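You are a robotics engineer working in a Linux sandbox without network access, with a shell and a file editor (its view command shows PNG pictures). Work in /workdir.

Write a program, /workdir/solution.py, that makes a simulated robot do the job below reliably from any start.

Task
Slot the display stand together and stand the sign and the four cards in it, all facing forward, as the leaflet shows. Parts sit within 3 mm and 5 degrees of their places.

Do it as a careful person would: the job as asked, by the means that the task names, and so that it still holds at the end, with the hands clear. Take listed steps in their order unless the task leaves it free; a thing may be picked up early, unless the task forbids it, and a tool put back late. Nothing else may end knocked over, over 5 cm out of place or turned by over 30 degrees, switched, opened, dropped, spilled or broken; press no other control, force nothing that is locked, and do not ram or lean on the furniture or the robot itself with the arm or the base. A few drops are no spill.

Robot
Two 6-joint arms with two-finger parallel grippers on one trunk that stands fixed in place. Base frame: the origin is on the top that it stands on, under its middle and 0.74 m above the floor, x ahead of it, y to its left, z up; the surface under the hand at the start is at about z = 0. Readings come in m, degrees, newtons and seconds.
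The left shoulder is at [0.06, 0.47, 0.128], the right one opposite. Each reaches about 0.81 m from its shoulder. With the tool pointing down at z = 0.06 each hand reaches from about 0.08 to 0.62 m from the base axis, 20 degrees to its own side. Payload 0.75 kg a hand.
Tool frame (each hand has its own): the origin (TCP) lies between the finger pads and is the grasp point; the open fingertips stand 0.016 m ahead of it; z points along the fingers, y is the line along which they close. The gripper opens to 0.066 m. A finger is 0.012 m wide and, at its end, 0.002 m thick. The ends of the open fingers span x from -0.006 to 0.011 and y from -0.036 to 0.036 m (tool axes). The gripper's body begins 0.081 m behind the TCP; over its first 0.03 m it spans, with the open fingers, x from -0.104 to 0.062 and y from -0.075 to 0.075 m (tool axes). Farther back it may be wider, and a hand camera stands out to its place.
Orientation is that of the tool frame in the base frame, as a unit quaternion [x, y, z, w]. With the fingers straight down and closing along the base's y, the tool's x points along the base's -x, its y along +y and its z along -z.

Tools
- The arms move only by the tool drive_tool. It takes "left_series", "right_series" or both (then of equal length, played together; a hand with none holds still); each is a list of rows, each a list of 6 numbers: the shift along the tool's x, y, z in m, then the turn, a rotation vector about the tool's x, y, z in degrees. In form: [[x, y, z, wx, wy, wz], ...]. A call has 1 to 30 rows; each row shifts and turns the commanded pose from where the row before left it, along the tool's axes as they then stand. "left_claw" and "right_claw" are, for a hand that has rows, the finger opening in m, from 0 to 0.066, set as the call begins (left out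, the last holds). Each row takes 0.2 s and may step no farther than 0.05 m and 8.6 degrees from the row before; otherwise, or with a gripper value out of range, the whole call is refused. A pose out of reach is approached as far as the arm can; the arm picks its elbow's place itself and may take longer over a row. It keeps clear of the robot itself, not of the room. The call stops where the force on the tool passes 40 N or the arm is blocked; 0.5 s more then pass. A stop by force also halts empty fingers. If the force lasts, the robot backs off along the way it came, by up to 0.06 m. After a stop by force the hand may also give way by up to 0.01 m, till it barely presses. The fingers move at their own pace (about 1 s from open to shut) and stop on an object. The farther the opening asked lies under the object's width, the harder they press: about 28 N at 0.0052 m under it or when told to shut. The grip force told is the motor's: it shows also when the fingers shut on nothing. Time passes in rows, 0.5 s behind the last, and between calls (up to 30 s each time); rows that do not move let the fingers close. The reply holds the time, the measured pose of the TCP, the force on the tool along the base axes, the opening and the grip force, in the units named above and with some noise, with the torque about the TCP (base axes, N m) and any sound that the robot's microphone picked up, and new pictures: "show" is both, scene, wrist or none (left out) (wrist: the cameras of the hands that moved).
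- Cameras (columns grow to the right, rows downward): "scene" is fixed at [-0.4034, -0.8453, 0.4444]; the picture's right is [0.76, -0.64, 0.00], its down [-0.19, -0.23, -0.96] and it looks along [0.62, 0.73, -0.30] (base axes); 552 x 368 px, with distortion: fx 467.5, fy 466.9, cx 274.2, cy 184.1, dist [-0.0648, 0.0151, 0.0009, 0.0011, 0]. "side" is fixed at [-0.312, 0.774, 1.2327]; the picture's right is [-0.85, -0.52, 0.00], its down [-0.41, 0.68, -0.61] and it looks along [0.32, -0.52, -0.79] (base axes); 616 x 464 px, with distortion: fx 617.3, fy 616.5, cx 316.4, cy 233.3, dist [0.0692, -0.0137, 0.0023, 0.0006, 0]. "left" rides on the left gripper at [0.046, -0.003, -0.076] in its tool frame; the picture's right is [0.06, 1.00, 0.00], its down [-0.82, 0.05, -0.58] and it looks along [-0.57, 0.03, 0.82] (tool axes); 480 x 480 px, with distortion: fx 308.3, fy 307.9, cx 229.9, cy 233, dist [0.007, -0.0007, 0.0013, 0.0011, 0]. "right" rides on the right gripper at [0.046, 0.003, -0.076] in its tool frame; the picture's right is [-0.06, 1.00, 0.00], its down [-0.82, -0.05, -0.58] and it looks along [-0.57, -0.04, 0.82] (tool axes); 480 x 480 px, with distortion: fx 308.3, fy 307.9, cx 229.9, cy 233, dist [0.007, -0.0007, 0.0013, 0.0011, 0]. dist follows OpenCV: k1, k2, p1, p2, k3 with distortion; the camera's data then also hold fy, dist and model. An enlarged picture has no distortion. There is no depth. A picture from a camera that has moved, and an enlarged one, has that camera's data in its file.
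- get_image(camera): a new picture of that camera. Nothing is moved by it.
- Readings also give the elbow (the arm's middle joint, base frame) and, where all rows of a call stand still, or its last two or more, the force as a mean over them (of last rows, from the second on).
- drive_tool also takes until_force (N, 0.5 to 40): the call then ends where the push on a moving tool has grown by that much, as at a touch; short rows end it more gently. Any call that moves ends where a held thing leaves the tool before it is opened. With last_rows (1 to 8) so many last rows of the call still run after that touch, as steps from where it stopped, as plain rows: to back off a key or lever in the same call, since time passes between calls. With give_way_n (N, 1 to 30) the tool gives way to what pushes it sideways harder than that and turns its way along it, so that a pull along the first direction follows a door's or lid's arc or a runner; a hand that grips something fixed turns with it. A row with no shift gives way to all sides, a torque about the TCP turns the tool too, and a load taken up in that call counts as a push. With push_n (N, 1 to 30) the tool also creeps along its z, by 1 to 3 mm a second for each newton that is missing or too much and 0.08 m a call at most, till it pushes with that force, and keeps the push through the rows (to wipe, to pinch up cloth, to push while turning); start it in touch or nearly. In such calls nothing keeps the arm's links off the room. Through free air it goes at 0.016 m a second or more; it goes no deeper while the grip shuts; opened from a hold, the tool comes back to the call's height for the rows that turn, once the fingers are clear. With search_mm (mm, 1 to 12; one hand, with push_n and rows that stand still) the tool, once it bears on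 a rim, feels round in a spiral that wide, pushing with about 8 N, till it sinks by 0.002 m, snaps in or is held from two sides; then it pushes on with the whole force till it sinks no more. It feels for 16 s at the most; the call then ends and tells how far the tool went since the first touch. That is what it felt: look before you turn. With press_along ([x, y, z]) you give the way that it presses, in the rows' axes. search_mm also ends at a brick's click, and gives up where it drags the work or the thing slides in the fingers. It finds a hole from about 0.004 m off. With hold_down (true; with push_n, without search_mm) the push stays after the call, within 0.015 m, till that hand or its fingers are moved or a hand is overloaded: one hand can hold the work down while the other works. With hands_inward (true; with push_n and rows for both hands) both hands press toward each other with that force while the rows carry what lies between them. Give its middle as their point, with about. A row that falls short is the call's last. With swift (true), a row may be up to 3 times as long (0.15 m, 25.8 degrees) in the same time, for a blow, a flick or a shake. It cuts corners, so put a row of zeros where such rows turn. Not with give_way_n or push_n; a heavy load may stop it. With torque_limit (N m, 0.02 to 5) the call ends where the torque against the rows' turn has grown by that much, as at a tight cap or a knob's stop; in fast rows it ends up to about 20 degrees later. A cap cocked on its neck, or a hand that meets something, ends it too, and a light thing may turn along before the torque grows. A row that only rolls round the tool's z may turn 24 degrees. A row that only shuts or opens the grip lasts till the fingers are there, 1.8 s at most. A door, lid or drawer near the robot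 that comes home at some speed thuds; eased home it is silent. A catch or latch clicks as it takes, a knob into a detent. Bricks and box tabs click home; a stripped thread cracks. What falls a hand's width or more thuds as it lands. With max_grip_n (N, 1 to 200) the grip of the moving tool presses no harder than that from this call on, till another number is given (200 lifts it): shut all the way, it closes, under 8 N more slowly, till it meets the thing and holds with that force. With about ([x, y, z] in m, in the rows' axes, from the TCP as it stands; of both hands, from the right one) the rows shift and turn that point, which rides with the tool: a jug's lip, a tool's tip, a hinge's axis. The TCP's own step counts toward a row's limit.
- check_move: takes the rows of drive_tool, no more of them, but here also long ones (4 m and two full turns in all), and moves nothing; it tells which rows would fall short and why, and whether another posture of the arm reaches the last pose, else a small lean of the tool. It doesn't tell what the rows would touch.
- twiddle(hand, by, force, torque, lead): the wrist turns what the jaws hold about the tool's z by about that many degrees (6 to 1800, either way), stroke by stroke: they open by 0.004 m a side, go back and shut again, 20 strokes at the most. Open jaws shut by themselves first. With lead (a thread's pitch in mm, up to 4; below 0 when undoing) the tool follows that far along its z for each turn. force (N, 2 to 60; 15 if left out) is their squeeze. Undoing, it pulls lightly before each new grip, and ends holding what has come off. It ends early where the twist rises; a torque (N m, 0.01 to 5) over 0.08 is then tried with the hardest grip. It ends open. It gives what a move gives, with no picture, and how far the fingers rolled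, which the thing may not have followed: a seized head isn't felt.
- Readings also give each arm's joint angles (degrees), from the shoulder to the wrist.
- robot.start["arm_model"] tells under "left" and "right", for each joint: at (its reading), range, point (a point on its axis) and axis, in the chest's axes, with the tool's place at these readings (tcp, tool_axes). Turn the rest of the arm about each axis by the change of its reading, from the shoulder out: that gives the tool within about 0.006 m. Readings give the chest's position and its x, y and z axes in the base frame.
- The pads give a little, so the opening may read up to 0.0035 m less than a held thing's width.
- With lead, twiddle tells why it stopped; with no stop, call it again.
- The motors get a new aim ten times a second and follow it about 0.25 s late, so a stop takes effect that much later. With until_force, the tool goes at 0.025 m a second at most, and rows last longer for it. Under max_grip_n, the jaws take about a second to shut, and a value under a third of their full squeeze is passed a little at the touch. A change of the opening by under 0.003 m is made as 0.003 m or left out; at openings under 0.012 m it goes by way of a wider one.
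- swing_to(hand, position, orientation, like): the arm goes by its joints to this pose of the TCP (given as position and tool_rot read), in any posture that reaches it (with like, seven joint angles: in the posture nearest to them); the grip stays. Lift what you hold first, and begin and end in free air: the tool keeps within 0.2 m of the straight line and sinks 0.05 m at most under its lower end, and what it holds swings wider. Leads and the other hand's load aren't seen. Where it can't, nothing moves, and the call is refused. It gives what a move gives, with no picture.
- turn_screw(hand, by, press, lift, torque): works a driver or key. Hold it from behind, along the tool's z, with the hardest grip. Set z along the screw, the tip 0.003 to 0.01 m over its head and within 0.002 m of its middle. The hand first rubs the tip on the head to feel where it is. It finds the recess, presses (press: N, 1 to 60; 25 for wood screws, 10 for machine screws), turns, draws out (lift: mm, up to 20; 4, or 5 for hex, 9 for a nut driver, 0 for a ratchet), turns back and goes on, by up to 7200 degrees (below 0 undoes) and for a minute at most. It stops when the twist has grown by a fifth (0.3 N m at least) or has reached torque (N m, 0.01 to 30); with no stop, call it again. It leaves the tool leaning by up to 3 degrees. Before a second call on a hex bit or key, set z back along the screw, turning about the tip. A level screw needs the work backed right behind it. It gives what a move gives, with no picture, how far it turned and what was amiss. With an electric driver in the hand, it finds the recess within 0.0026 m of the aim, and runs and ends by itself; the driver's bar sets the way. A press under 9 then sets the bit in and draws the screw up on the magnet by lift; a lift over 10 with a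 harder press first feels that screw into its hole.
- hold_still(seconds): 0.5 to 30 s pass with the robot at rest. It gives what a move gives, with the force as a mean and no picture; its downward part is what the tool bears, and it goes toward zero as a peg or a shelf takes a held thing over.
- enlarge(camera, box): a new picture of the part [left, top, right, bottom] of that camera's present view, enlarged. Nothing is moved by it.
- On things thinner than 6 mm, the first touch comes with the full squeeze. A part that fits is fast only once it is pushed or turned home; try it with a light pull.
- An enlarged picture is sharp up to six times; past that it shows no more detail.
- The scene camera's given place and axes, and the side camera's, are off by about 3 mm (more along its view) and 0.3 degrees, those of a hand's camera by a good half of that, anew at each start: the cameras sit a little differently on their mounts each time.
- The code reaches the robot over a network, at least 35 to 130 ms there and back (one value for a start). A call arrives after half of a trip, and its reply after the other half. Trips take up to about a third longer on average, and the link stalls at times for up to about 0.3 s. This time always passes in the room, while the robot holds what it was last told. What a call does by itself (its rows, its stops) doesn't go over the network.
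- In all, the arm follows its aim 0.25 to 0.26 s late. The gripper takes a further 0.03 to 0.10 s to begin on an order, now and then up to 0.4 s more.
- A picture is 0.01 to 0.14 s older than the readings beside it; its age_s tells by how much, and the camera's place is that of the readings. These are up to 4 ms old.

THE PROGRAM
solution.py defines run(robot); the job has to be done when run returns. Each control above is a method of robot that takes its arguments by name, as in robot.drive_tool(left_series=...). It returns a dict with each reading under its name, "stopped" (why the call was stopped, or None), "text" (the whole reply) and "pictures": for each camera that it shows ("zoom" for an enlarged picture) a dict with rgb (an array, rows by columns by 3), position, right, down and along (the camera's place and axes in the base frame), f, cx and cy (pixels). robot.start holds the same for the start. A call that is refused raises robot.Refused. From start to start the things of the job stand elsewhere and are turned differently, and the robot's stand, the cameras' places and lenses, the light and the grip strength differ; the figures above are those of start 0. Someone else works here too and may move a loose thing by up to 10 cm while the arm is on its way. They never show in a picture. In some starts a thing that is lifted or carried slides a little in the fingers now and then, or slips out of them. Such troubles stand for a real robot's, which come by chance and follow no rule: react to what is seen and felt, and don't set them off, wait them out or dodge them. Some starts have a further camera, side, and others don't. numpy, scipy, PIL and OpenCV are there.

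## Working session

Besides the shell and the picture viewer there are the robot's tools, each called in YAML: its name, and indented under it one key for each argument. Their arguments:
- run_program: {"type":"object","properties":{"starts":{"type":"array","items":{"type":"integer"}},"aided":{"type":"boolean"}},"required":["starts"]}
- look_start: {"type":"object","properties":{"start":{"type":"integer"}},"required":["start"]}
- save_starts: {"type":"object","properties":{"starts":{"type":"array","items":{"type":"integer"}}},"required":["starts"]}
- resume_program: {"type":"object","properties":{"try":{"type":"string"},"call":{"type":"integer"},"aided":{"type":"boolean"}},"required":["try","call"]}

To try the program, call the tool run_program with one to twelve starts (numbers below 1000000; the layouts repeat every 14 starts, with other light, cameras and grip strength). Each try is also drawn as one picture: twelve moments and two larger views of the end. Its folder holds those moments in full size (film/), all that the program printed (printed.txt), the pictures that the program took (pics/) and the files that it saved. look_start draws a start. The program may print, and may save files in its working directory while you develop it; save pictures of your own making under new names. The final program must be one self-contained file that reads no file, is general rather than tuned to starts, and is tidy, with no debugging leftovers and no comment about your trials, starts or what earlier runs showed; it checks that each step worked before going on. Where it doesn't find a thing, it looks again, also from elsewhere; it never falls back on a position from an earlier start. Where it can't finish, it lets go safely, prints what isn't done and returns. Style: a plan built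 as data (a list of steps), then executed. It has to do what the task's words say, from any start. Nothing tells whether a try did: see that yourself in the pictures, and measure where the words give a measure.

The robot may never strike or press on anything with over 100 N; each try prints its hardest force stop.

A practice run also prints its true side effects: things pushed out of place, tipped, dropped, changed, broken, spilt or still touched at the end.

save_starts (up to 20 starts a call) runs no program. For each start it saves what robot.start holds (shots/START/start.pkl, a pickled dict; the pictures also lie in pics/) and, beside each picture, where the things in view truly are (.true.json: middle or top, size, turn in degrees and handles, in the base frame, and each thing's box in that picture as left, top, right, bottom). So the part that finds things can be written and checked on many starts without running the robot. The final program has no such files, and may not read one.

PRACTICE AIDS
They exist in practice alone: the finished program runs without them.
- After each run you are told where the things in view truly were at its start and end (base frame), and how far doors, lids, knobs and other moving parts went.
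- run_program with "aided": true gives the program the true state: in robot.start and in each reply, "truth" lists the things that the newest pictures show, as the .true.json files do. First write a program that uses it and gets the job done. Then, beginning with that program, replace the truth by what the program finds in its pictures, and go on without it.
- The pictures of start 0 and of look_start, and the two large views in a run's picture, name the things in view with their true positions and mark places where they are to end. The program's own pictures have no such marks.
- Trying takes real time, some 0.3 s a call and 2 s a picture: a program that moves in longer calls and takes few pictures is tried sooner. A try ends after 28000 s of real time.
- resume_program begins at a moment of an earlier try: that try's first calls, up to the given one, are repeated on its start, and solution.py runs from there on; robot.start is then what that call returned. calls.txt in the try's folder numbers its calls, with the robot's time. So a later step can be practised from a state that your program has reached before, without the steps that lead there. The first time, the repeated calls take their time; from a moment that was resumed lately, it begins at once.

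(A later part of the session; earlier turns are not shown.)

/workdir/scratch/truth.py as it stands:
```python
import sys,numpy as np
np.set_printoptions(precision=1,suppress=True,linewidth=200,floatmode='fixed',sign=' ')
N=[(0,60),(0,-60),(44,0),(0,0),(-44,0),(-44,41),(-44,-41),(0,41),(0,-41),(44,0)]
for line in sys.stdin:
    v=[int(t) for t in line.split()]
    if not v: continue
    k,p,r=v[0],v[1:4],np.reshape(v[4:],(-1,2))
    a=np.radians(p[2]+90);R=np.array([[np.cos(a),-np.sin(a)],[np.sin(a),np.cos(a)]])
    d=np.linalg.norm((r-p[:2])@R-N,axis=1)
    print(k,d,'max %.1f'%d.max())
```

run_program:
  starts: [116,117,118,119,120,121,122,123,124,125,126,127]

```text
start 116: the program ran to its end; ended at 633 s after 446 calls; force stops 0; side effects: none; picture: runs/034_start116/film.png
truly, at the start (base frame, m): oak plinth middle [0.164, -0.014, 0.01], turned -82.0 degrees; stepped cheek middle [0.191, 0.269, 0.054], turned -89.0 degrees; stepped cheek middle [0.192, 0.199, 0.054], turned -89.0 degrees; slotted ledge middle [-0.021, 0.235, 0.019], turned -88.0 degrees; slotted ledge middle [0.035, 0.232, 0.019], turned -91.0 degrees; slotted ledge middle [0.091, 0.229, 0.019], turned -88.0 degrees; green stall card middle [0.061, -0.304, 0.061], turned -94.0 degrees; pink stall card middle [-0.001, -0.193, 0.061], turned -94.0 degrees; purple stall card middle [-0.009, -0.299, 0.061], turned -94.0 degrees; yellow stall card middle [0.069, -0.198, 0.061], turned -94.0 degrees; stall sign middle [0.138, -0.257, 0.069], turned -94.0 degrees; letter i type block middle [0.377, 0.495, 0.02], turned -98.0 degrees; letter b type block middle [0.377, 0.429, 0.02], turned -96.0 degrees; brass wedge middle [0.441, 0.495, 0.018], turned -95.0 degrees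; letter m type block middle [0.313, 0.495, 0.02], turned -87.0 degrees; letter a type block middle [0.313, 0.429, 0.02], turned -93.0 degrees
truly, at the end (base frame, m): oak plinth middle [0.164, -0.014, 0.01], turned -82.0 degrees; stepped cheek middle [0.155, 0.045, 0.054], turned -82.0 degrees; stepped cheek middle [0.171, -0.074, 0.054], turned -82.0 degrees; slotted ledge middle [0.206, -0.009, 0.098], turned -82.0 degrees; slotted ledge middle [0.163, -0.015, 0.068], turned -82.0 degrees; slotted ledge middle [0.119, -0.021, 0.038], turned -82.0 degrees; green stall card middle [0.114, 0.02, 0.09], turned -82.0 degrees; pink stall card middle [0.125, -0.061, 0.09], turned -82.0 degrees; purple stall card middle [0.157, 0.026, 0.12], turned -82.0 degrees; yellow stall card middle [0.169, -0.056, 0.12], turned -82.0 degrees; stall sign middle [0.207, -0.009, 0.158], turned -82.0 degrees; stall card rack middle [0.065, -0.253, 0.01], turned -95.0 degrees; stand parts board middle [0.111, 0.233, 0.01], turned -89.0 degrees; green t-shirt middle [0.304, -0.292, 0.023], its own corners (two of the hem, then the upper outer ends) [[0.215, -0.312, 0.002], [0.285, -0.371, 0.015], [0.359, -0.38, 0.011], [0.269, -0.191, 0.001]], the middle of its top edge [0.411, -0.325, 0.014], 24% lying open; lantern post middle [0.25, -0.517, 0.065], turned -90.0 degrees; lantern post middle [0.305, -0.517, 0.065], turned -90.0 degrees
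The stand is together, with the sign and the four cards in it.

start 117: the program ran to its end; ended at 638 s after 458 calls; force stops 0; side effects: none; picture: runs/034_start117/film.png
truly, at the start (base frame, m): oak plinth middle [0.174, -0.01, 0.01], turned -87.0 degrees; stepped cheek middle [0.212, 0.268, 0.054], turned -97.0 degrees; stepped cheek middle [0.204, 0.198, 0.054], turned -97.0 degrees; slotted ledge middle [-0.002, 0.262, 0.019], turned -96.0 degrees; slotted ledge middle [0.053, 0.251, 0.019], turned -99.0 degrees; slotted ledge middle [0.108, 0.241, 0.019], turned -95.0 degrees; green stall card middle [0.061, -0.31, 0.061], turned -93.0 degrees; pink stall card middle [-0.003, -0.2, 0.061], turned -93.0 degrees; purple stall card middle [-0.009, -0.306, 0.061], turned -93.0 degrees; yellow stall card middle [0.067, -0.204, 0.061], turned -93.0 degrees; stall sign middle [0.138, -0.261, 0.069], turned -93.0 degrees; lantern post middle [0.305, -0.517, 0.065], turned -90.0 degrees; letter i type block middle [0.377, 0.495, 0.02], turned -98.0 degrees; letter b type block middle [0.377, 0.429, 0.02], turned -96.0 degrees; brass wedge middle [0.441, 0.495, 0.018], turned -95.0 degrees; lantern post middle [0.25, -0.517, 0.065], turned -90.0 degrees
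truly, at the end (base frame, m): oak plinth middle [0.175, -0.01, 0.01], turned -87.0 degrees; stepped cheek middle [0.171, 0.05, 0.054], turned -87.0 degrees; stepped cheek middle [0.178, -0.069, 0.054], turned -87.0 degrees; slotted ledge middle [0.219, -0.007, 0.098], turned -87.0 degrees; slotted ledge middle [0.174, -0.009, 0.068], turned -87.0 degrees; slotted ledge middle [0.13, -0.011, 0.038], turned -87.0 degrees; green stall card middle [0.129, 0.03, 0.09], turned -87.0 degrees; pink stall card middle [0.133, -0.053, 0.09], turned -87.0 degrees; purple stall card middle [0.172, 0.032, 0.12], turned -87.0 degrees; yellow stall card middle [0.176, -0.05, 0.12], turned -87.0 degrees; stall sign middle [0.22, -0.006, 0.158], turned -87.0 degrees; stall card rack middle [0.066, -0.257, 0.01], turned -93.0 degrees; stand parts board middle [0.128, 0.243, 0.01], turned -97.0 degrees; green t-shirt middle [0.304, -0.292, 0.023], its own corners (two of the hem, then the upper outer ends) [[0.215, -0.312, 0.002], [0.285, -0.371, 0.015], [0.359, -0.38, 0.011], [0.269, -0.191, 0.001]], the middle of its top edge [0.411, -0.325, 0.014], 24% lying open; lantern post middle [0.25, -0.517, 0.065], turned -90.0 degrees; lantern post middle [0.305, -0.517, 0.065], turned -90.0 degrees
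The stand is together, with the sign and the four cards in it.

start 118: the program ran to its end; ended at 515 s after 360 calls; force stops 0; side effects: none; picture: runs/034_start118/film.png
truly, at the start (base frame, m): oak plinth middle [0.181, -0.008, 0.01], turned -95.0 degrees; stepped cheek middle [0.202, 0.288, 0.054], turned -83.0 degrees; stepped cheek middle [0.21, 0.219, 0.054], turned -83.0 degrees; slotted ledge middle [-0.005, 0.231, 0.019], turned -82.0 degrees; slotted ledge middle [0.051, 0.234, 0.019], turned -85.0 degrees; slotted ledge middle [0.107, 0.237, 0.019], turned -81.0 degrees; green stall card middle [0.08, -0.312, 0.061], turned -88.0 degrees; pink stall card middle [0.007, -0.208, 0.061], turned -88.0 degrees; purple stall card middle [0.01, -0.314, 0.061], turned -88.0 degrees; yellow stall card middle [0.077, -0.206, 0.061], turned -88.0 degrees; stall sign middle [0.152, -0.256, 0.069], turned -88.0 degrees; lantern post middle [0.305, -0.517, 0.065], turned -90.0 degrees; purple lantern panel middle [0.356, -0.545, 0.057], turned -90.0 degrees; lantern post middle [0.25, -0.517, 0.065], turned -90.0 degrees; green lantern panel middle [0.39, -0.545, 0.057], turned -90.0 degrees; lantern post middle [0.305, -0.573, 0.065], turned -90.0 degrees
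truly, at the end (base frame, m): oak plinth middle [0.182, -0.007, 0.01], turned -95.0 degrees; stepped cheek middle [0.188, 0.052, 0.054], turned -95.0 degrees; stepped cheek middle [0.176, -0.067, 0.054], turned -95.0 degrees; slotted ledge middle [0.226, -0.012, 0.098], turned -95.0 degrees; slotted ledge middle [0.182, -0.008, 0.068], turned -95.0 degrees; slotted ledge middle [0.139, -0.003, 0.038], turned -95.0 degrees; green stall card middle [0.142, 0.038, 0.09], turned -96.0 degrees; pink stall card middle [0.135, -0.044, 0.09], turned -96.0 degrees; purple stall card middle [0.186, 0.033, 0.12], turned -95.0 degrees; yellow stall card middle [0.179, -0.048, 0.12], turned -95.0 degrees; stall sign middle [0.225, -0.012, 0.158], turned -95.0 degrees; stall card rack middle [0.081, -0.26, 0.01], turned -88.0 degrees; stand parts board middle [0.127, 0.244, 0.01], turned -83.0 degrees; green t-shirt middle [0.304, -0.292, 0.023], its own corners (two of the hem, then the upper outer ends) [[0.215, -0.312, 0.002], [0.285, -0.371, 0.015], [0.359, -0.38, 0.011], [0.269, -0.191, 0.001]], the middle of its top edge [0.411, -0.325, 0.014], 24% lying open; lantern post middle [0.25, -0.517, 0.065], turned -90.0 degrees; crescent type block middle [0.249, 0.429, 0.02], turned -86.0 degrees
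The stand is together, with the sign and the four cards in it.

start 119: the program ran to its end; ended at 575 s after 397 calls; force stops 0; side effects: none; picture: runs/034_start119/film.png
truly, at the start (base frame, m): oak plinth middle [0.165, -0.013, 0.01], turned -89.0 degrees; stepped cheek middle [0.209, 0.27, 0.054], turned -94.0 degrees; stepped cheek middle [0.204, 0.2, 0.054], turned -94.0 degrees; slotted ledge middle [-0.005, 0.253, 0.019], turned -93.0 degrees; slotted ledge middle [0.051, 0.245, 0.019], turned -96.0 degrees; slotted ledge middle [0.106, 0.238, 0.019], turned -92.0 degrees; green stall card middle [0.081, -0.311, 0.061], turned -97.0 degrees; pink stall card middle [0.024, -0.198, 0.061], turned -97.0 degrees; purple stall card middle [0.012, -0.303, 0.061], turned -97.0 degrees; yellow stall card middle [0.094, -0.206, 0.061], turned -97.0 degrees; stall sign middle [0.16, -0.268, 0.069], turned -97.0 degrees; lantern post middle [0.305, -0.517, 0.065], turned -90.0 degrees; purple lantern panel middle [0.356, -0.545, 0.057], turned -90.0 degrees; lantern post middle [0.25, -0.517, 0.065], turned -90.0 degrees; green lantern panel middle [0.39, -0.545, 0.057], turned -90.0 degrees; lantern post middle [0.305, -0.573, 0.065], turned -90.0 degrees
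truly, at the end (base frame, m): oak plinth middle [0.165, -0.011, 0.01], turned -89.0 degrees; stepped cheek middle [0.164, 0.049, 0.054], turned -89.0 degrees; stepped cheek middle [0.167, -0.071, 0.054], turned -89.0 degrees; slotted ledge middle [0.209, -0.01, 0.098], turned -89.0 degrees; slotted ledge middle [0.165, -0.011, 0.068], turned -89.0 degrees; slotted ledge middle [0.121, -0.012, 0.038], turned -89.0 degrees; green stall card middle [0.12, 0.029, 0.09], turned -89.0 degrees; pink stall card middle [0.121, -0.052, 0.09], turned -89.0 degrees; purple stall card middle [0.164, 0.031, 0.12], turned -89.0 degrees; yellow stall card middle [0.166, -0.052, 0.12], turned -88.0 degrees; stall sign middle [0.21, -0.01, 0.158], turned -89.0 degrees; stall card rack middle [0.089, -0.259, 0.01], turned -97.0 degrees; stand parts board middle [0.127, 0.241, 0.01], turned -94.0 degrees; green t-shirt middle [0.304, -0.292, 0.023], its own corners (two of the hem, then the upper outer ends) [[0.215, -0.312, 0.002], [0.285, -0.371, 0.015], [0.359, -0.38, 0.011], [0.269, -0.191, 0.001]], the middle of its top edge [0.411, -0.325, 0.014], 24% lying open; lantern post middle [0.25, -0.517, 0.065], turned -90.0 degrees; crescent type block middle [0.249, 0.429, 0.02], turned -86.0 degrees
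The stand is together, with the sign and the four cards in it.

start 120: the program ran to its end; ended at 756 s after 486 calls; force stops 0; side effects: none; picture: runs/034_start120/film.png
truly, at the start (base frame, m): oak plinth middle [0.151, -0.011, 0.01], turned -90.0 degrees; stepped cheek middle [0.196, 0.266, 0.054], turned -91.0 degrees; stepped cheek middle [0.195, 0.196, 0.054], turned -91.0 degrees; slotted ledge middle [-0.017, 0.239, 0.019], turned -90.0 degrees; slotted ledge middle [0.039, 0.234, 0.019], turned -93.0 degrees; slotted ledge middle [0.095, 0.229, 0.019], turned -90.0 degrees; green stall card middle [0.064, -0.301, 0.061], turned -93.0 degrees; pink stall card middle [0.0, -0.191, 0.061], turned -93.0 degrees; purple stall card middle [-0.006, -0.297, 0.061], turned -93.0 degrees; yellow stall card middle [0.07, -0.195, 0.061], turned -93.0 degrees; stall sign middle [0.14, -0.252, 0.069], turned -93.0 degrees; letter i type block middle [0.377, 0.495, 0.02], turned -98.0 degrees; letter b type block middle [0.377, 0.429, 0.02], turned -96.0 degrees; brass wedge middle [0.441, 0.495, 0.018], turned -95.0 degrees; letter m type block middle [0.313, 0.495, 0.02], turned -87.0 degrees; type board middle [0.345, 0.462, 0.004], turned -90.0 degrees
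truly, at the end (base frame, m): oak plinth middle [0.151, -0.009, 0.01], turned -90.0 degrees; stepped cheek middle [0.151, 0.051, 0.054], turned -90.0 degrees; stepped cheek middle [0.151, -0.069, 0.054], turned -90.0 degrees; slotted ledge middle [0.195, -0.009, 0.098], turned -90.0 degrees; slotted ledge middle [0.151, -0.009, 0.068], turned -90.0 degrees; slotted ledge middle [0.107, -0.009, 0.038], turned -90.0 degrees; green stall card middle [0.107, 0.032, 0.09], turned -90.0 degrees; pink stall card middle [0.106, -0.05, 0.09], turned -90.0 degrees; purple stall card middle [0.152, 0.031, 0.12], turned -90.0 degrees; yellow stall card middle [0.152, -0.05, 0.12], turned -90.0 degrees; stall sign middle [0.194, -0.01, 0.158], turned -90.0 degrees; stall card rack middle [0.069, -0.251, 0.01], turned -93.0 degrees; stand parts board middle [0.115, 0.233, 0.01], turned -91.0 degrees; green t-shirt middle [0.304, -0.292, 0.023], its own corners (two of the hem, then the upper outer ends) [[0.215, -0.312, 0.002], [0.285, -0.371, 0.015], [0.359, -0.38, 0.011], [0.269, -0.191, 0.001]], the middle of its top edge [0.411, -0.325, 0.014], 24% lying open; lantern post middle [0.25, -0.517, 0.065], turned -90.0 degrees; crescent type block middle [0.249, 0.429, 0.02], turned -86.0 degrees
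front ledge, attempt 1: the front ledge or the stand is not where it should be
The stand is together, with the sign and the four cards in it.

start 121: the program ran to its end; ended at 633 s after 450 calls; force stops 0; side effects: none; picture: runs/034_start121/film.png
truly, at the start (base frame, m): oak plinth middle [0.185, -0.006, 0.01], turned -90.0 degrees; stepped cheek middle [0.195, 0.28, 0.054], turned -85.0 degrees; stepped cheek middle [0.201, 0.21, 0.054], turned -85.0 degrees; slotted ledge middle [-0.014, 0.231, 0.019], turned -84.0 degrees; slotted ledge middle [0.042, 0.232, 0.019], turned -87.0 degrees; slotted ledge middle [0.098, 0.232, 0.019], turned -84.0 degrees; green stall card middle [0.062, -0.303, 0.061], turned -94.0 degrees; pink stall card middle [0.0, -0.192, 0.061], turned -94.0 degrees; purple stall card middle [-0.008, -0.298, 0.061], turned -94.0 degrees; yellow stall card middle [0.07, -0.198, 0.061], turned -94.0 degrees; stall sign middle [0.139, -0.256, 0.069], turned -94.0 degrees; lantern post middle [0.305, -0.517, 0.065], turned -90.0 degrees; lantern post middle [0.25, -0.517, 0.065], turned -90.0 degrees; display stand leaflet middle [0.544, -0.028, 0.133], turned -104.0 degrees; purple lantern panel middle [0.356, -0.545, 0.057], turned -90.0 degrees; lantern post middle [0.305, -0.573, 0.065], turned -90.0 degrees
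truly, at the end (base frame, m): oak plinth middle [0.185, -0.005, 0.01], turned -90.0 degrees; stepped cheek middle [0.185, 0.055, 0.054], turned -90.0 degrees; stepped cheek middle [0.185, -0.065, 0.054], turned -90.0 degrees; slotted ledge middle [0.229, -0.005, 0.098], turned -90.0 degrees; slotted ledge middle [0.185, -0.005, 0.068], turned -90.0 degrees; slotted ledge middle [0.141, -0.005, 0.038], turned -90.0 degrees; green stall card middle [0.142, 0.037, 0.09], turned -90.0 degrees; pink stall card middle [0.142, -0.046, 0.09], turned -90.0 degrees; purple stall card middle [0.185, 0.036, 0.12], turned -90.0 degrees; yellow stall card middle [0.185, -0.046, 0.12], turned -90.0 degrees; stall sign middle [0.228, -0.004, 0.158], turned -90.0 degrees; stall card rack middle [0.068, -0.251, 0.01], turned -94.0 degrees; stand parts board middle [0.118, 0.238, 0.01], turned -85.0 degrees; green t-shirt middle [0.304, -0.292, 0.023], its own corners (two of the hem, then the upper outer ends) [[0.215, -0.312, 0.002], [0.285, -0.371, 0.015], [0.359, -0.38, 0.011], [0.269, -0.191, 0.001]], the middle of its top edge [0.411, -0.325, 0.014], 24% lying open; lantern post middle [0.25, -0.517, 0.065], turned -90.0 degrees; crescent type block middle [0.249, 0.429, 0.02], turned -86.0 degrees
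The stand is together, with the sign and the four cards in it.

start 122: the program ran to its end; ended at 671 s after 401 calls; force stops 0; side effects: none; picture: runs/034_start122/film.png
truly, at the start (base frame, m): oak plinth middle [0.165, -0.002, 0.01], turned -86.0 degrees; stepped cheek middle [0.212, 0.28, 0.054], turned -88.0 degrees; stepped cheek middle [0.215, 0.21, 0.054], turned -88.0 degrees; slotted ledge middle [0.001, 0.242, 0.019], turned -87.0 degrees; slotted ledge middle [0.058, 0.24, 0.019], turned -90.0 degrees; slotted ledge middle [0.114, 0.238, 0.019], turned -87.0 degrees; green stall card middle [0.097, -0.293, 0.061], turned -88.0 degrees; pink stall card middle [0.025, -0.189, 0.061], turned -88.0 degrees; purple stall card middle [0.027, -0.295, 0.061], turned -88.0 degrees; yellow stall card middle [0.095, -0.188, 0.061], turned -88.0 degrees; stall sign middle [0.169, -0.239, 0.069], turned -88.0 degrees; lantern post middle [0.305, -0.517, 0.065], turned -90.0 degrees; purple lantern panel middle [0.424, -0.545, 0.057], turned -90.0 degrees; green lantern panel middle [0.39, -0.545, 0.057], turned -90.0 degrees; green lantern panel middle [0.458, -0.545, 0.057], turned -90.0 degrees; purple lantern panel middle [0.356, -0.545, 0.057], turned -90.0 degrees
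truly, at the end (base frame, m): oak plinth middle [0.165, -0.002, 0.01], turned -86.0 degrees; stepped cheek middle [0.162, 0.058, 0.054], turned -86.0 degrees; stepped cheek middle [0.17, -0.062, 0.054], turned -86.0 degrees; slotted ledge middle [0.21, 0.001, 0.098], turned -86.0 degrees; slotted ledge middle [0.166, -0.002, 0.068], turned -86.0 degrees; slotted ledge middle [0.122, -0.005, 0.038], turned -86.0 degrees; green stall card middle [0.12, 0.036, 0.09], turned -86.0 degrees; pink stall card middle [0.125, -0.046, 0.09], turned -86.0 degrees; purple stall card middle [0.164, 0.039, 0.12], turned -86.0 degrees; yellow stall card middle [0.169, -0.043, 0.12], turned -86.0 degrees; stall sign middle [0.21, 0.001, 0.158], turned -86.0 degrees; stall card rack middle [0.098, -0.241, 0.01], turned -88.0 degrees; stand parts board middle [0.134, 0.243, 0.01], turned -88.0 degrees; green t-shirt middle [0.304, -0.292, 0.023], its own corners (two of the hem, then the upper outer ends) [[0.215, -0.312, 0.002], [0.285, -0.371, 0.015], [0.359, -0.38, 0.011], [0.269, -0.191, 0.001]], the middle of its top edge [0.411, -0.325, 0.014], 24% lying open; lantern post middle [0.25, -0.517, 0.065], turned -90.0 degrees; crescent type block middle [0.249, 0.429, 0.02], turned -86.0 degrees
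top ledge, attempt 1: stopped in row 8 (left hand): the held thing left the tool; the commanded pose is now the measured one
The stand is together, with the sign and the four cards in it.

start 123: the program ran to its end; ended at 599 s after 448 calls; force stops 0; side effects: none; picture: runs/034_start123/film.png
truly, at the start (base frame, m): oak plinth middle [0.186, -0.013, 0.01], turned -87.0 degrees; stepped cheek middle [0.201, 0.275, 0.054], turned -94.0 degrees; stepped cheek middle [0.196, 0.205, 0.054], turned -94.0 degrees; slotted ledge middle [-0.012, 0.26, 0.019], turned -93.0 degrees; slotted ledge middle [0.043, 0.252, 0.019], turned -96.0 degrees; slotted ledge middle [0.099, 0.243, 0.019], turned -93.0 degrees; green stall card middle [0.072, -0.306, 0.061], turned -95.0 degrees; pink stall card middle [0.012, -0.194, 0.061], turned -95.0 degrees; purple stall card middle [0.002, -0.299, 0.061], turned -95.0 degrees; yellow stall card middle [0.082, -0.2, 0.061], turned -95.0 degrees; stall sign middle [0.15, -0.26, 0.069], turned -95.0 degrees; lantern post middle [0.305, -0.517, 0.065], turned -90.0 degrees; green lantern panel middle [0.39, -0.545, 0.057], turned -90.0 degrees; purple lantern panel middle [0.356, -0.545, 0.057], turned -90.0 degrees; purple lantern panel middle [0.424, -0.545, 0.057], turned -90.0 degrees; green lantern panel middle [0.458, -0.545, 0.057], turned -90.0 degrees
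truly, at the end (base frame, m): oak plinth middle [0.187, -0.013, 0.01], turned -87.0 degrees; stepped cheek middle [0.184, 0.047, 0.054], turned -87.0 degrees; stepped cheek middle [0.19, -0.073, 0.054], turned -87.0 degrees; slotted ledge middle [0.231, -0.01, 0.098], turned -87.0 degrees; slotted ledge middle [0.187, -0.013, 0.068], turned -87.0 degrees; slotted ledge middle [0.143, -0.015, 0.038], turned -87.0 degrees; green stall card middle [0.141, 0.026, 0.09], turned -87.0 degrees; pink stall card middle [0.145, -0.056, 0.09], turned -87.0 degrees; purple stall card middle [0.185, 0.029, 0.12], turned -87.0 degrees; yellow stall card middle [0.19, -0.053, 0.12], turned -87.0 degrees; stall sign middle [0.232, -0.009, 0.158], turned -87.0 degrees; stall card rack middle [0.078, -0.253, 0.01], turned -95.0 degrees; stand parts board middle [0.119, 0.246, 0.01], turned -94.0 degrees; green t-shirt middle [0.304, -0.292, 0.023], its own corners (two of the hem, then the upper outer ends) [[0.215, -0.312, 0.002], [0.285, -0.371, 0.015], [0.359, -0.38, 0.011], [0.269, -0.191, 0.001]], the middle of its top edge [0.411, -0.325, 0.014], 24% lying open; lantern post middle [0.25, -0.517, 0.065], turned -90.0 degrees; lantern post middle [0.305, -0.517, 0.065], turned -90.0 degrees
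The stand is together, with the sign and the four cards in it.

start 124: the program ran to its end; ended at 619 s after 443 calls; force stops 0; side effects: none; picture: runs/034_start124/film.png
truly, at the start (base frame, m): oak plinth middle [0.138, -0.006, 0.01], turned -88.0 degrees; stepped cheek middle [0.205, 0.275, 0.054], turned -88.0 degrees; stepped cheek middle [0.208, 0.205, 0.054], turned -88.0 degrees; slotted ledge middle [-0.006, 0.235, 0.019], turned -87.0 degrees; slotted ledge middle [0.051, 0.234, 0.019], turned -90.0 degrees; slotted ledge middle [0.107, 0.232, 0.019], turned -86.0 degrees; green stall card middle [0.065, -0.299, 0.061], turned -100.0 degrees; pink stall card middle [0.013, -0.183, 0.061], turned -100.0 degrees; purple stall card middle [-0.004, -0.288, 0.061], turned -100.0 degrees; yellow stall card middle [0.082, -0.195, 0.061], turned -100.0 degrees; stall sign middle [0.146, -0.26, 0.069], turned -100.0 degrees; lantern post middle [0.305, -0.517, 0.065], turned -90.0 degrees; green lantern panel middle [0.39, -0.545, 0.057], turned -90.0 degrees; purple lantern panel middle [0.356, -0.545, 0.057], turned -90.0 degrees; letter i type block middle [0.377, 0.495, 0.02], turned -98.0 degrees; purple lantern panel middle [0.424, -0.545, 0.057], turned -90.0 degrees
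truly, at the end (base frame, m): oak plinth middle [0.138, -0.006, 0.01], turned -88.0 degrees; stepped cheek middle [0.136, 0.054, 0.054], turned -87.0 degrees; stepped cheek middle [0.141, -0.065, 0.054], turned -87.0 degrees; slotted ledge middle [0.183, -0.003, 0.098], turned -88.0 degrees; slotted ledge middle [0.139, -0.006, 0.068], turned -88.0 degrees; slotted ledge middle [0.095, -0.008, 0.038], turned -88.0 degrees; green stall card middle [0.093, 0.034, 0.09], turned -88.0 degrees; pink stall card middle [0.096, -0.049, 0.09], turned -88.0 degrees; purple stall card middle [0.137, 0.035, 0.12], turned -87.0 degrees; yellow stall card middle [0.141, -0.047, 0.12], turned -88.0 degrees; stall sign middle [0.183, -0.004, 0.158], turned -88.0 degrees; stall card rack middle [0.075, -0.248, 0.01], turned -100.0 degrees; stand parts board middle [0.127, 0.237, 0.01], turned -88.0 degrees; green t-shirt middle [0.304, -0.292, 0.023], its own corners (two of the hem, then the upper outer ends) [[0.215, -0.312, 0.002], [0.285, -0.371, 0.015], [0.359, -0.38, 0.011], [0.269, -0.191, 0.001]], the middle of its top edge [0.411, -0.325, 0.014], 24% lying open; lantern post middle [0.25, -0.517, 0.065], turned -90.0 degrees; crescent type block middle [0.249, 0.429, 0.02], turned -86.0 degrees
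The stand is together, with the sign and the four cards in it.

start 125: the program ran to its end; ended at 566 s after 409 calls; force stops 0; side effects: none; picture: runs/034_start125/film.png
truly, at the start (base frame, m): oak plinth middle [0.197, 0.001, 0.01], turned -83.0 degrees; stepped cheek middle [0.198, 0.288, 0.054], turned -90.0 degrees; stepped cheek middle [0.198, 0.218, 0.054], turned -90.0 degrees; slotted ledge middle [-0.014, 0.259, 0.019], turned -89.0 degrees; slotted ledge middle [0.042, 0.254, 0.019], turned -92.0 degrees; slotted ledge middle [0.098, 0.25, 0.019], turned -89.0 degrees; green stall card middle [0.088, -0.299, 0.061], turned -88.0 degrees; pink stall card middle [0.015, -0.195, 0.061], turned -88.0 degrees; purple stall card middle [0.018, -0.301, 0.061], turned -88.0 degrees; yellow stall card middle [0.085, -0.193, 0.061], turned -88.0 degrees; stall sign middle [0.16, -0.244, 0.069], turned -88.0 degrees; display stand leaflet middle [0.505, 0.13, 0.133], turned -91.0 degrees; green t-shirt middle [0.304, -0.292, 0.023], its own corners (two of the hem, then the upper outer ends) [[0.215, -0.312, 0.002], [0.285, -0.371, 0.015], [0.359, -0.38, 0.011], [0.269, -0.191, 0.001]], the middle of its top edge [0.411, -0.325, 0.014], 24% lying open; lantern post middle [0.305, -0.517, 0.065], turned -90.0 degrees; lantern post middle [0.25, -0.517, 0.065], turned -90.0 degrees; stand parts board middle [0.118, 0.254, 0.01], turned -90.0 degrees
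truly, at the end (base frame, m): oak plinth middle [0.197, 0.002, 0.01], turned -83.0 degrees; stepped cheek middle [0.19, 0.062, 0.054], turned -83.0 degrees; stepped cheek middle [0.205, -0.057, 0.054], turned -83.0 degrees; slotted ledge middle [0.241, 0.008, 0.098], turned -83.0 degrees; slotted ledge middle [0.197, 0.002, 0.068], turned -83.0 degrees; slotted ledge middle [0.154, -0.003, 0.038], turned -83.0 degrees; green stall card middle [0.149, 0.038, 0.09], turned -83.0 degrees; pink stall card middle [0.159, -0.045, 0.09], turned -83.0 degrees; purple stall card middle [0.193, 0.043, 0.12], turned -83.0 degrees; yellow stall card middle [0.203, -0.038, 0.12], turned -83.0 degrees; stall sign middle [0.242, 0.008, 0.158], turned -83.0 degrees; stall card rack middle [0.089, -0.246, 0.01], turned -88.0 degrees; stand parts board middle [0.118, 0.254, 0.01], turned -90.0 degrees; green t-shirt middle [0.304, -0.292, 0.023], its own corners (two of the hem, then the upper outer ends) [[0.215, -0.312, 0.002], [0.285, -0.371, 0.015], [0.359, -0.38, 0.011], [0.269, -0.191, 0.001]], the middle of its top edge [0.411, -0.325, 0.014], 24% lying open; lantern post middle [0.25, -0.517, 0.065], turned -90.0 degrees; crescent type block middle [0.249, 0.429, 0.02], turned -86.0 degrees
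The stand is together, with the sign and the four cards in it.

start 126: the program ran to its end; ended at 622 s after 414 calls; force stops 0; side effects: none; picture: runs/034_start126/film.png
truly, at the start (base frame, m): oak plinth middle [0.183, -0.013, 0.01], turned -104.0 degrees; stepped cheek middle [0.191, 0.271, 0.054], turned -87.0 degrees; stepped cheek middle [0.195, 0.201, 0.054], turned -87.0 degrees; slotted ledge middle [-0.019, 0.23, 0.019], turned -86.0 degrees; slotted ledge middle [0.037, 0.228, 0.019], turned -89.0 degrees; slotted ledge middle [0.093, 0.227, 0.019], turned -86.0 degrees; green stall card middle [0.077, -0.311, 0.061], turned -96.0 degrees; pink stall card middle [0.019, -0.198, 0.061], turned -96.0 degrees; purple stall card middle [0.008, -0.304, 0.061], turned -96.0 degrees; yellow stall card middle [0.089, -0.206, 0.061], turned -96.0 degrees; stall sign middle [0.156, -0.267, 0.069], turned -96.0 degrees; letter i type block middle [0.377, 0.495, 0.02], turned -98.0 degrees; letter b type block middle [0.377, 0.429, 0.02], turned -96.0 degrees; brass wedge middle [0.441, 0.495, 0.018], turned -95.0 degrees; letter m type block middle [0.313, 0.495, 0.02], turned -87.0 degrees; letter a type block middle [0.313, 0.429, 0.02], turned -93.0 degrees
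truly, at the end (base frame, m): oak plinth middle [0.182, -0.011, 0.01], turned -104.0 degrees; stepped cheek middle [0.197, 0.047, 0.054], turned -104.0 degrees; stepped cheek middle [0.168, -0.069, 0.054], turned -104.0 degrees; slotted ledge middle [0.225, -0.022, 0.098], turned -105.0 degrees; slotted ledge middle [0.183, -0.011, 0.068], turned -104.0 degrees; slotted ledge middle [0.14, 0.0, 0.038], turned -104.0 degrees; green stall card middle [0.15, 0.04, 0.09], turned -105.0 degrees; pink stall card middle [0.13, -0.04, 0.09], turned -104.0 degrees; purple stall card middle [0.193, 0.03, 0.12], turned -104.0 degrees; yellow stall card middle [0.172, -0.051, 0.12], turned -105.0 degrees; stall sign middle [0.227, -0.022, 0.158], turned -105.0 degrees; stall card rack middle [0.085, -0.259, 0.01], turned -96.0 degrees; stand parts board middle [0.113, 0.233, 0.01], turned -87.0 degrees; green t-shirt middle [0.304, -0.292, 0.023], its own corners (two of the hem, then the upper outer ends) [[0.215, -0.312, 0.002], [0.285, -0.371, 0.015], [0.359, -0.38, 0.011], [0.269, -0.191, 0.001]], the middle of its top edge [0.411, -0.325, 0.014], 24% lying open; lantern post middle [0.25, -0.517, 0.065], turned -90.0 degrees; lantern post middle [0.305, -0.517, 0.065], turned -90.0 degrees
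The stand is together, with the sign and the four cards in it.

start 127: the program ran to its end; ended at 665 s after 473 calls; force stops 0; side effects: none; picture: runs/034_start127/film.png
truly, at the start (base frame, m): oak plinth middle [0.156, -0.006, 0.01], turned -93.0 degrees; stepped cheek middle [0.212, 0.275, 0.054], turned -88.0 degrees; stepped cheek middle [0.215, 0.205, 0.054], turned -88.0 degrees; slotted ledge middle [0.001, 0.236, 0.019], turned -87.0 degrees; slotted ledge middle [0.057, 0.234, 0.019], turned -90.0 degrees; slotted ledge middle [0.113, 0.232, 0.019], turned -86.0 degrees; green stall card middle [0.072, -0.296, 0.061], turned -97.0 degrees; pink stall card middle [0.015, -0.183, 0.061], turned -97.0 degrees; purple stall card middle [0.002, -0.288, 0.061], turned -97.0 degrees; yellow stall card middle [0.084, -0.191, 0.061], turned -97.0 degrees; stall sign middle [0.151, -0.252, 0.069], turned -97.0 degrees; lantern post middle [0.305, -0.517, 0.065], turned -90.0 degrees; lantern post middle [0.25, -0.517, 0.065], turned -90.0 degrees; green t-shirt middle [0.304, -0.292, 0.023], its own corners (two of the hem, then the upper outer ends) [[0.215, -0.312, 0.002], [0.285, -0.371, 0.015], [0.359, -0.38, 0.011], [0.269, -0.191, 0.001]], the middle of its top edge [0.411, -0.325, 0.014], 24% lying open; purple lantern panel middle [0.356, -0.545, 0.057], turned -90.0 degrees; lantern post middle [0.305, -0.573, 0.065], turned -90.0 degrees
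truly, at the end (base frame, m): oak plinth middle [0.156, -0.006, 0.01], turned -93.0 degrees; stepped cheek middle [0.16, 0.054, 0.054], turned -92.0 degrees; stepped cheek middle [0.154, -0.066, 0.054], turned -92.0 degrees; slotted ledge middle [0.201, -0.008, 0.098], turned -93.0 degrees; slotted ledge middle [0.157, -0.006, 0.068], turned -92.0 degrees; slotted ledge middle [0.113, -0.004, 0.038], turned -93.0 degrees; green stall card middle [0.114, 0.037, 0.09], turned -93.0 degrees; pink stall card middle [0.111, -0.045, 0.09], turned -93.0 degrees; purple stall card middle [0.159, 0.035, 0.12], turned -93.0 degrees; yellow stall card middle [0.155, -0.046, 0.12], turned -92.0 degrees; stall sign middle [0.2, -0.008, 0.158], turned -93.0 degrees; stall card rack middle [0.078, -0.245, 0.01], turned -96.0 degrees; stand parts board middle [0.133, 0.237, 0.01], turned -88.0 degrees; green t-shirt middle [0.304, -0.292, 0.023], its own corners (two of the hem, then the upper outer ends) [[0.215, -0.312, 0.002], [0.285, -0.371, 0.015], [0.359, -0.38, 0.011], [0.269, -0.191, 0.001]], the middle of its top edge [0.411, -0.325, 0.014], 24% lying open; lantern post middle [0.25, -0.517, 0.065], turned -90.0 degrees; crescent type block middle [0.249, 0.429, 0.02], turned -86.0 degrees
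The stand is together, with the sign and the four cards in it.
```

```bash
cd /workdir; python3 scratch/truth.py <<'E'
116 164 -14 -82 155 45 171 -74 206 -9 163 -15 119 -21 114 20 125 -61 157 26 169 -56 207 -9
117 175 -10 -87 171 50 178 -69 219 -7 174 -9 130 -11 129 30 133 -53 172 32 176 -50 220 -6
118 182 -7 -95 188 52 176 -67 226 -12 182 -8 139 -3 142 38 135 -44 186 33 179 -48 225 -12
119 165 -11 -89 164 49 167 -71 209 -10 165 -11 121 -12 120 29 121 -52 164 31 166 -52 210 -10
120 151 -9 -90 151 51 151 -69 195 -9 151 -9 107 -9 107 32 106 -50 152 31 152 -50 194 -10
121 185 -5 -90 185 55 185 -65 229 -5 185 -5 141 -5 142 37 142 -46 185 36 185 -46 228 -4
122 165 -2 -86 162 58 170 -62 210 1 166 -2 122 -5 120 36 125 -46 164 39 169 -43 210 1
123 187 -13 -87 184 47 190 -73 231 -10 187 -13 143 -15 141 26 145 -56 185 29 190 -53 232 -9
124 138 -6 -88 136 54 141 -65 183 -3 139 -6 95 -8 93 34 96 -49 137 35 141 -47 183 -4
125 197 2 -83 190 62 205 -57 241 8 197 2 154 -3 149 38 159 -45 193 43 203 -38 242 8
126 182 -11 -104 197 47 168 -69 225 -22 183 -11 140 0 150 40 130 -40 193 30 172 -51 227 -22
127 156 -6 -93 160 54 154 -66 201 -8 157 -6 113 -4 114 37 111 -45 159 35 155 -46 200 -8
E
```

```text
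116 [ 0.8  1.5  1.9  1.4  1.7  0.9  1.2  1.4  1.6  1.3] max 1.9
117 [ 0.9  0.9  0.7  1.4  1.7  1.4  0.3  1.4  1.5  2.0] max 2.0
118 [ 1.1  0.8  1.2  1.0  0.8  0.4  0.4  0.9  0.6  1.4] max 1.4
119 [ 0.0  1.0  0.2  0.0  0.2  0.4  1.0  1.0  0.3  1.0] max 1.0
120 [ 0.0  0.0  0.0  0.0  0.0  0.0  1.0  1.4  1.0  1.4] max 1.4
121 [ 0.0  0.0  0.0  0.0  0.0  1.4  1.0  0.0  0.0  1.4] max 1.4
122 [ 1.2  0.8  1.1  1.0  0.9  1.8  1.0  1.9  1.1  1.1] max 1.9
123 [ 0.2  0.2  0.7  0.0  0.3  0.4  0.3  1.1  1.3  2.0] max 2.0
124 [ 0.1  1.3  1.8  1.0  1.1  0.7  0.7  0.4  1.6  1.1] max 1.8
125 [ 0.5  0.9  0.7  0.0  0.8  0.9  1.2  1.0  1.2  1.5] max 1.5
126 [ 0.5  0.6  0.5  1.0  0.8  1.0  0.6  1.6  0.2  2.3] max 2.3
127 [ 0.9  1.1  1.1  1.0  1.0  0.3  1.1  0.9  1.5  0.3] max 1.5
```

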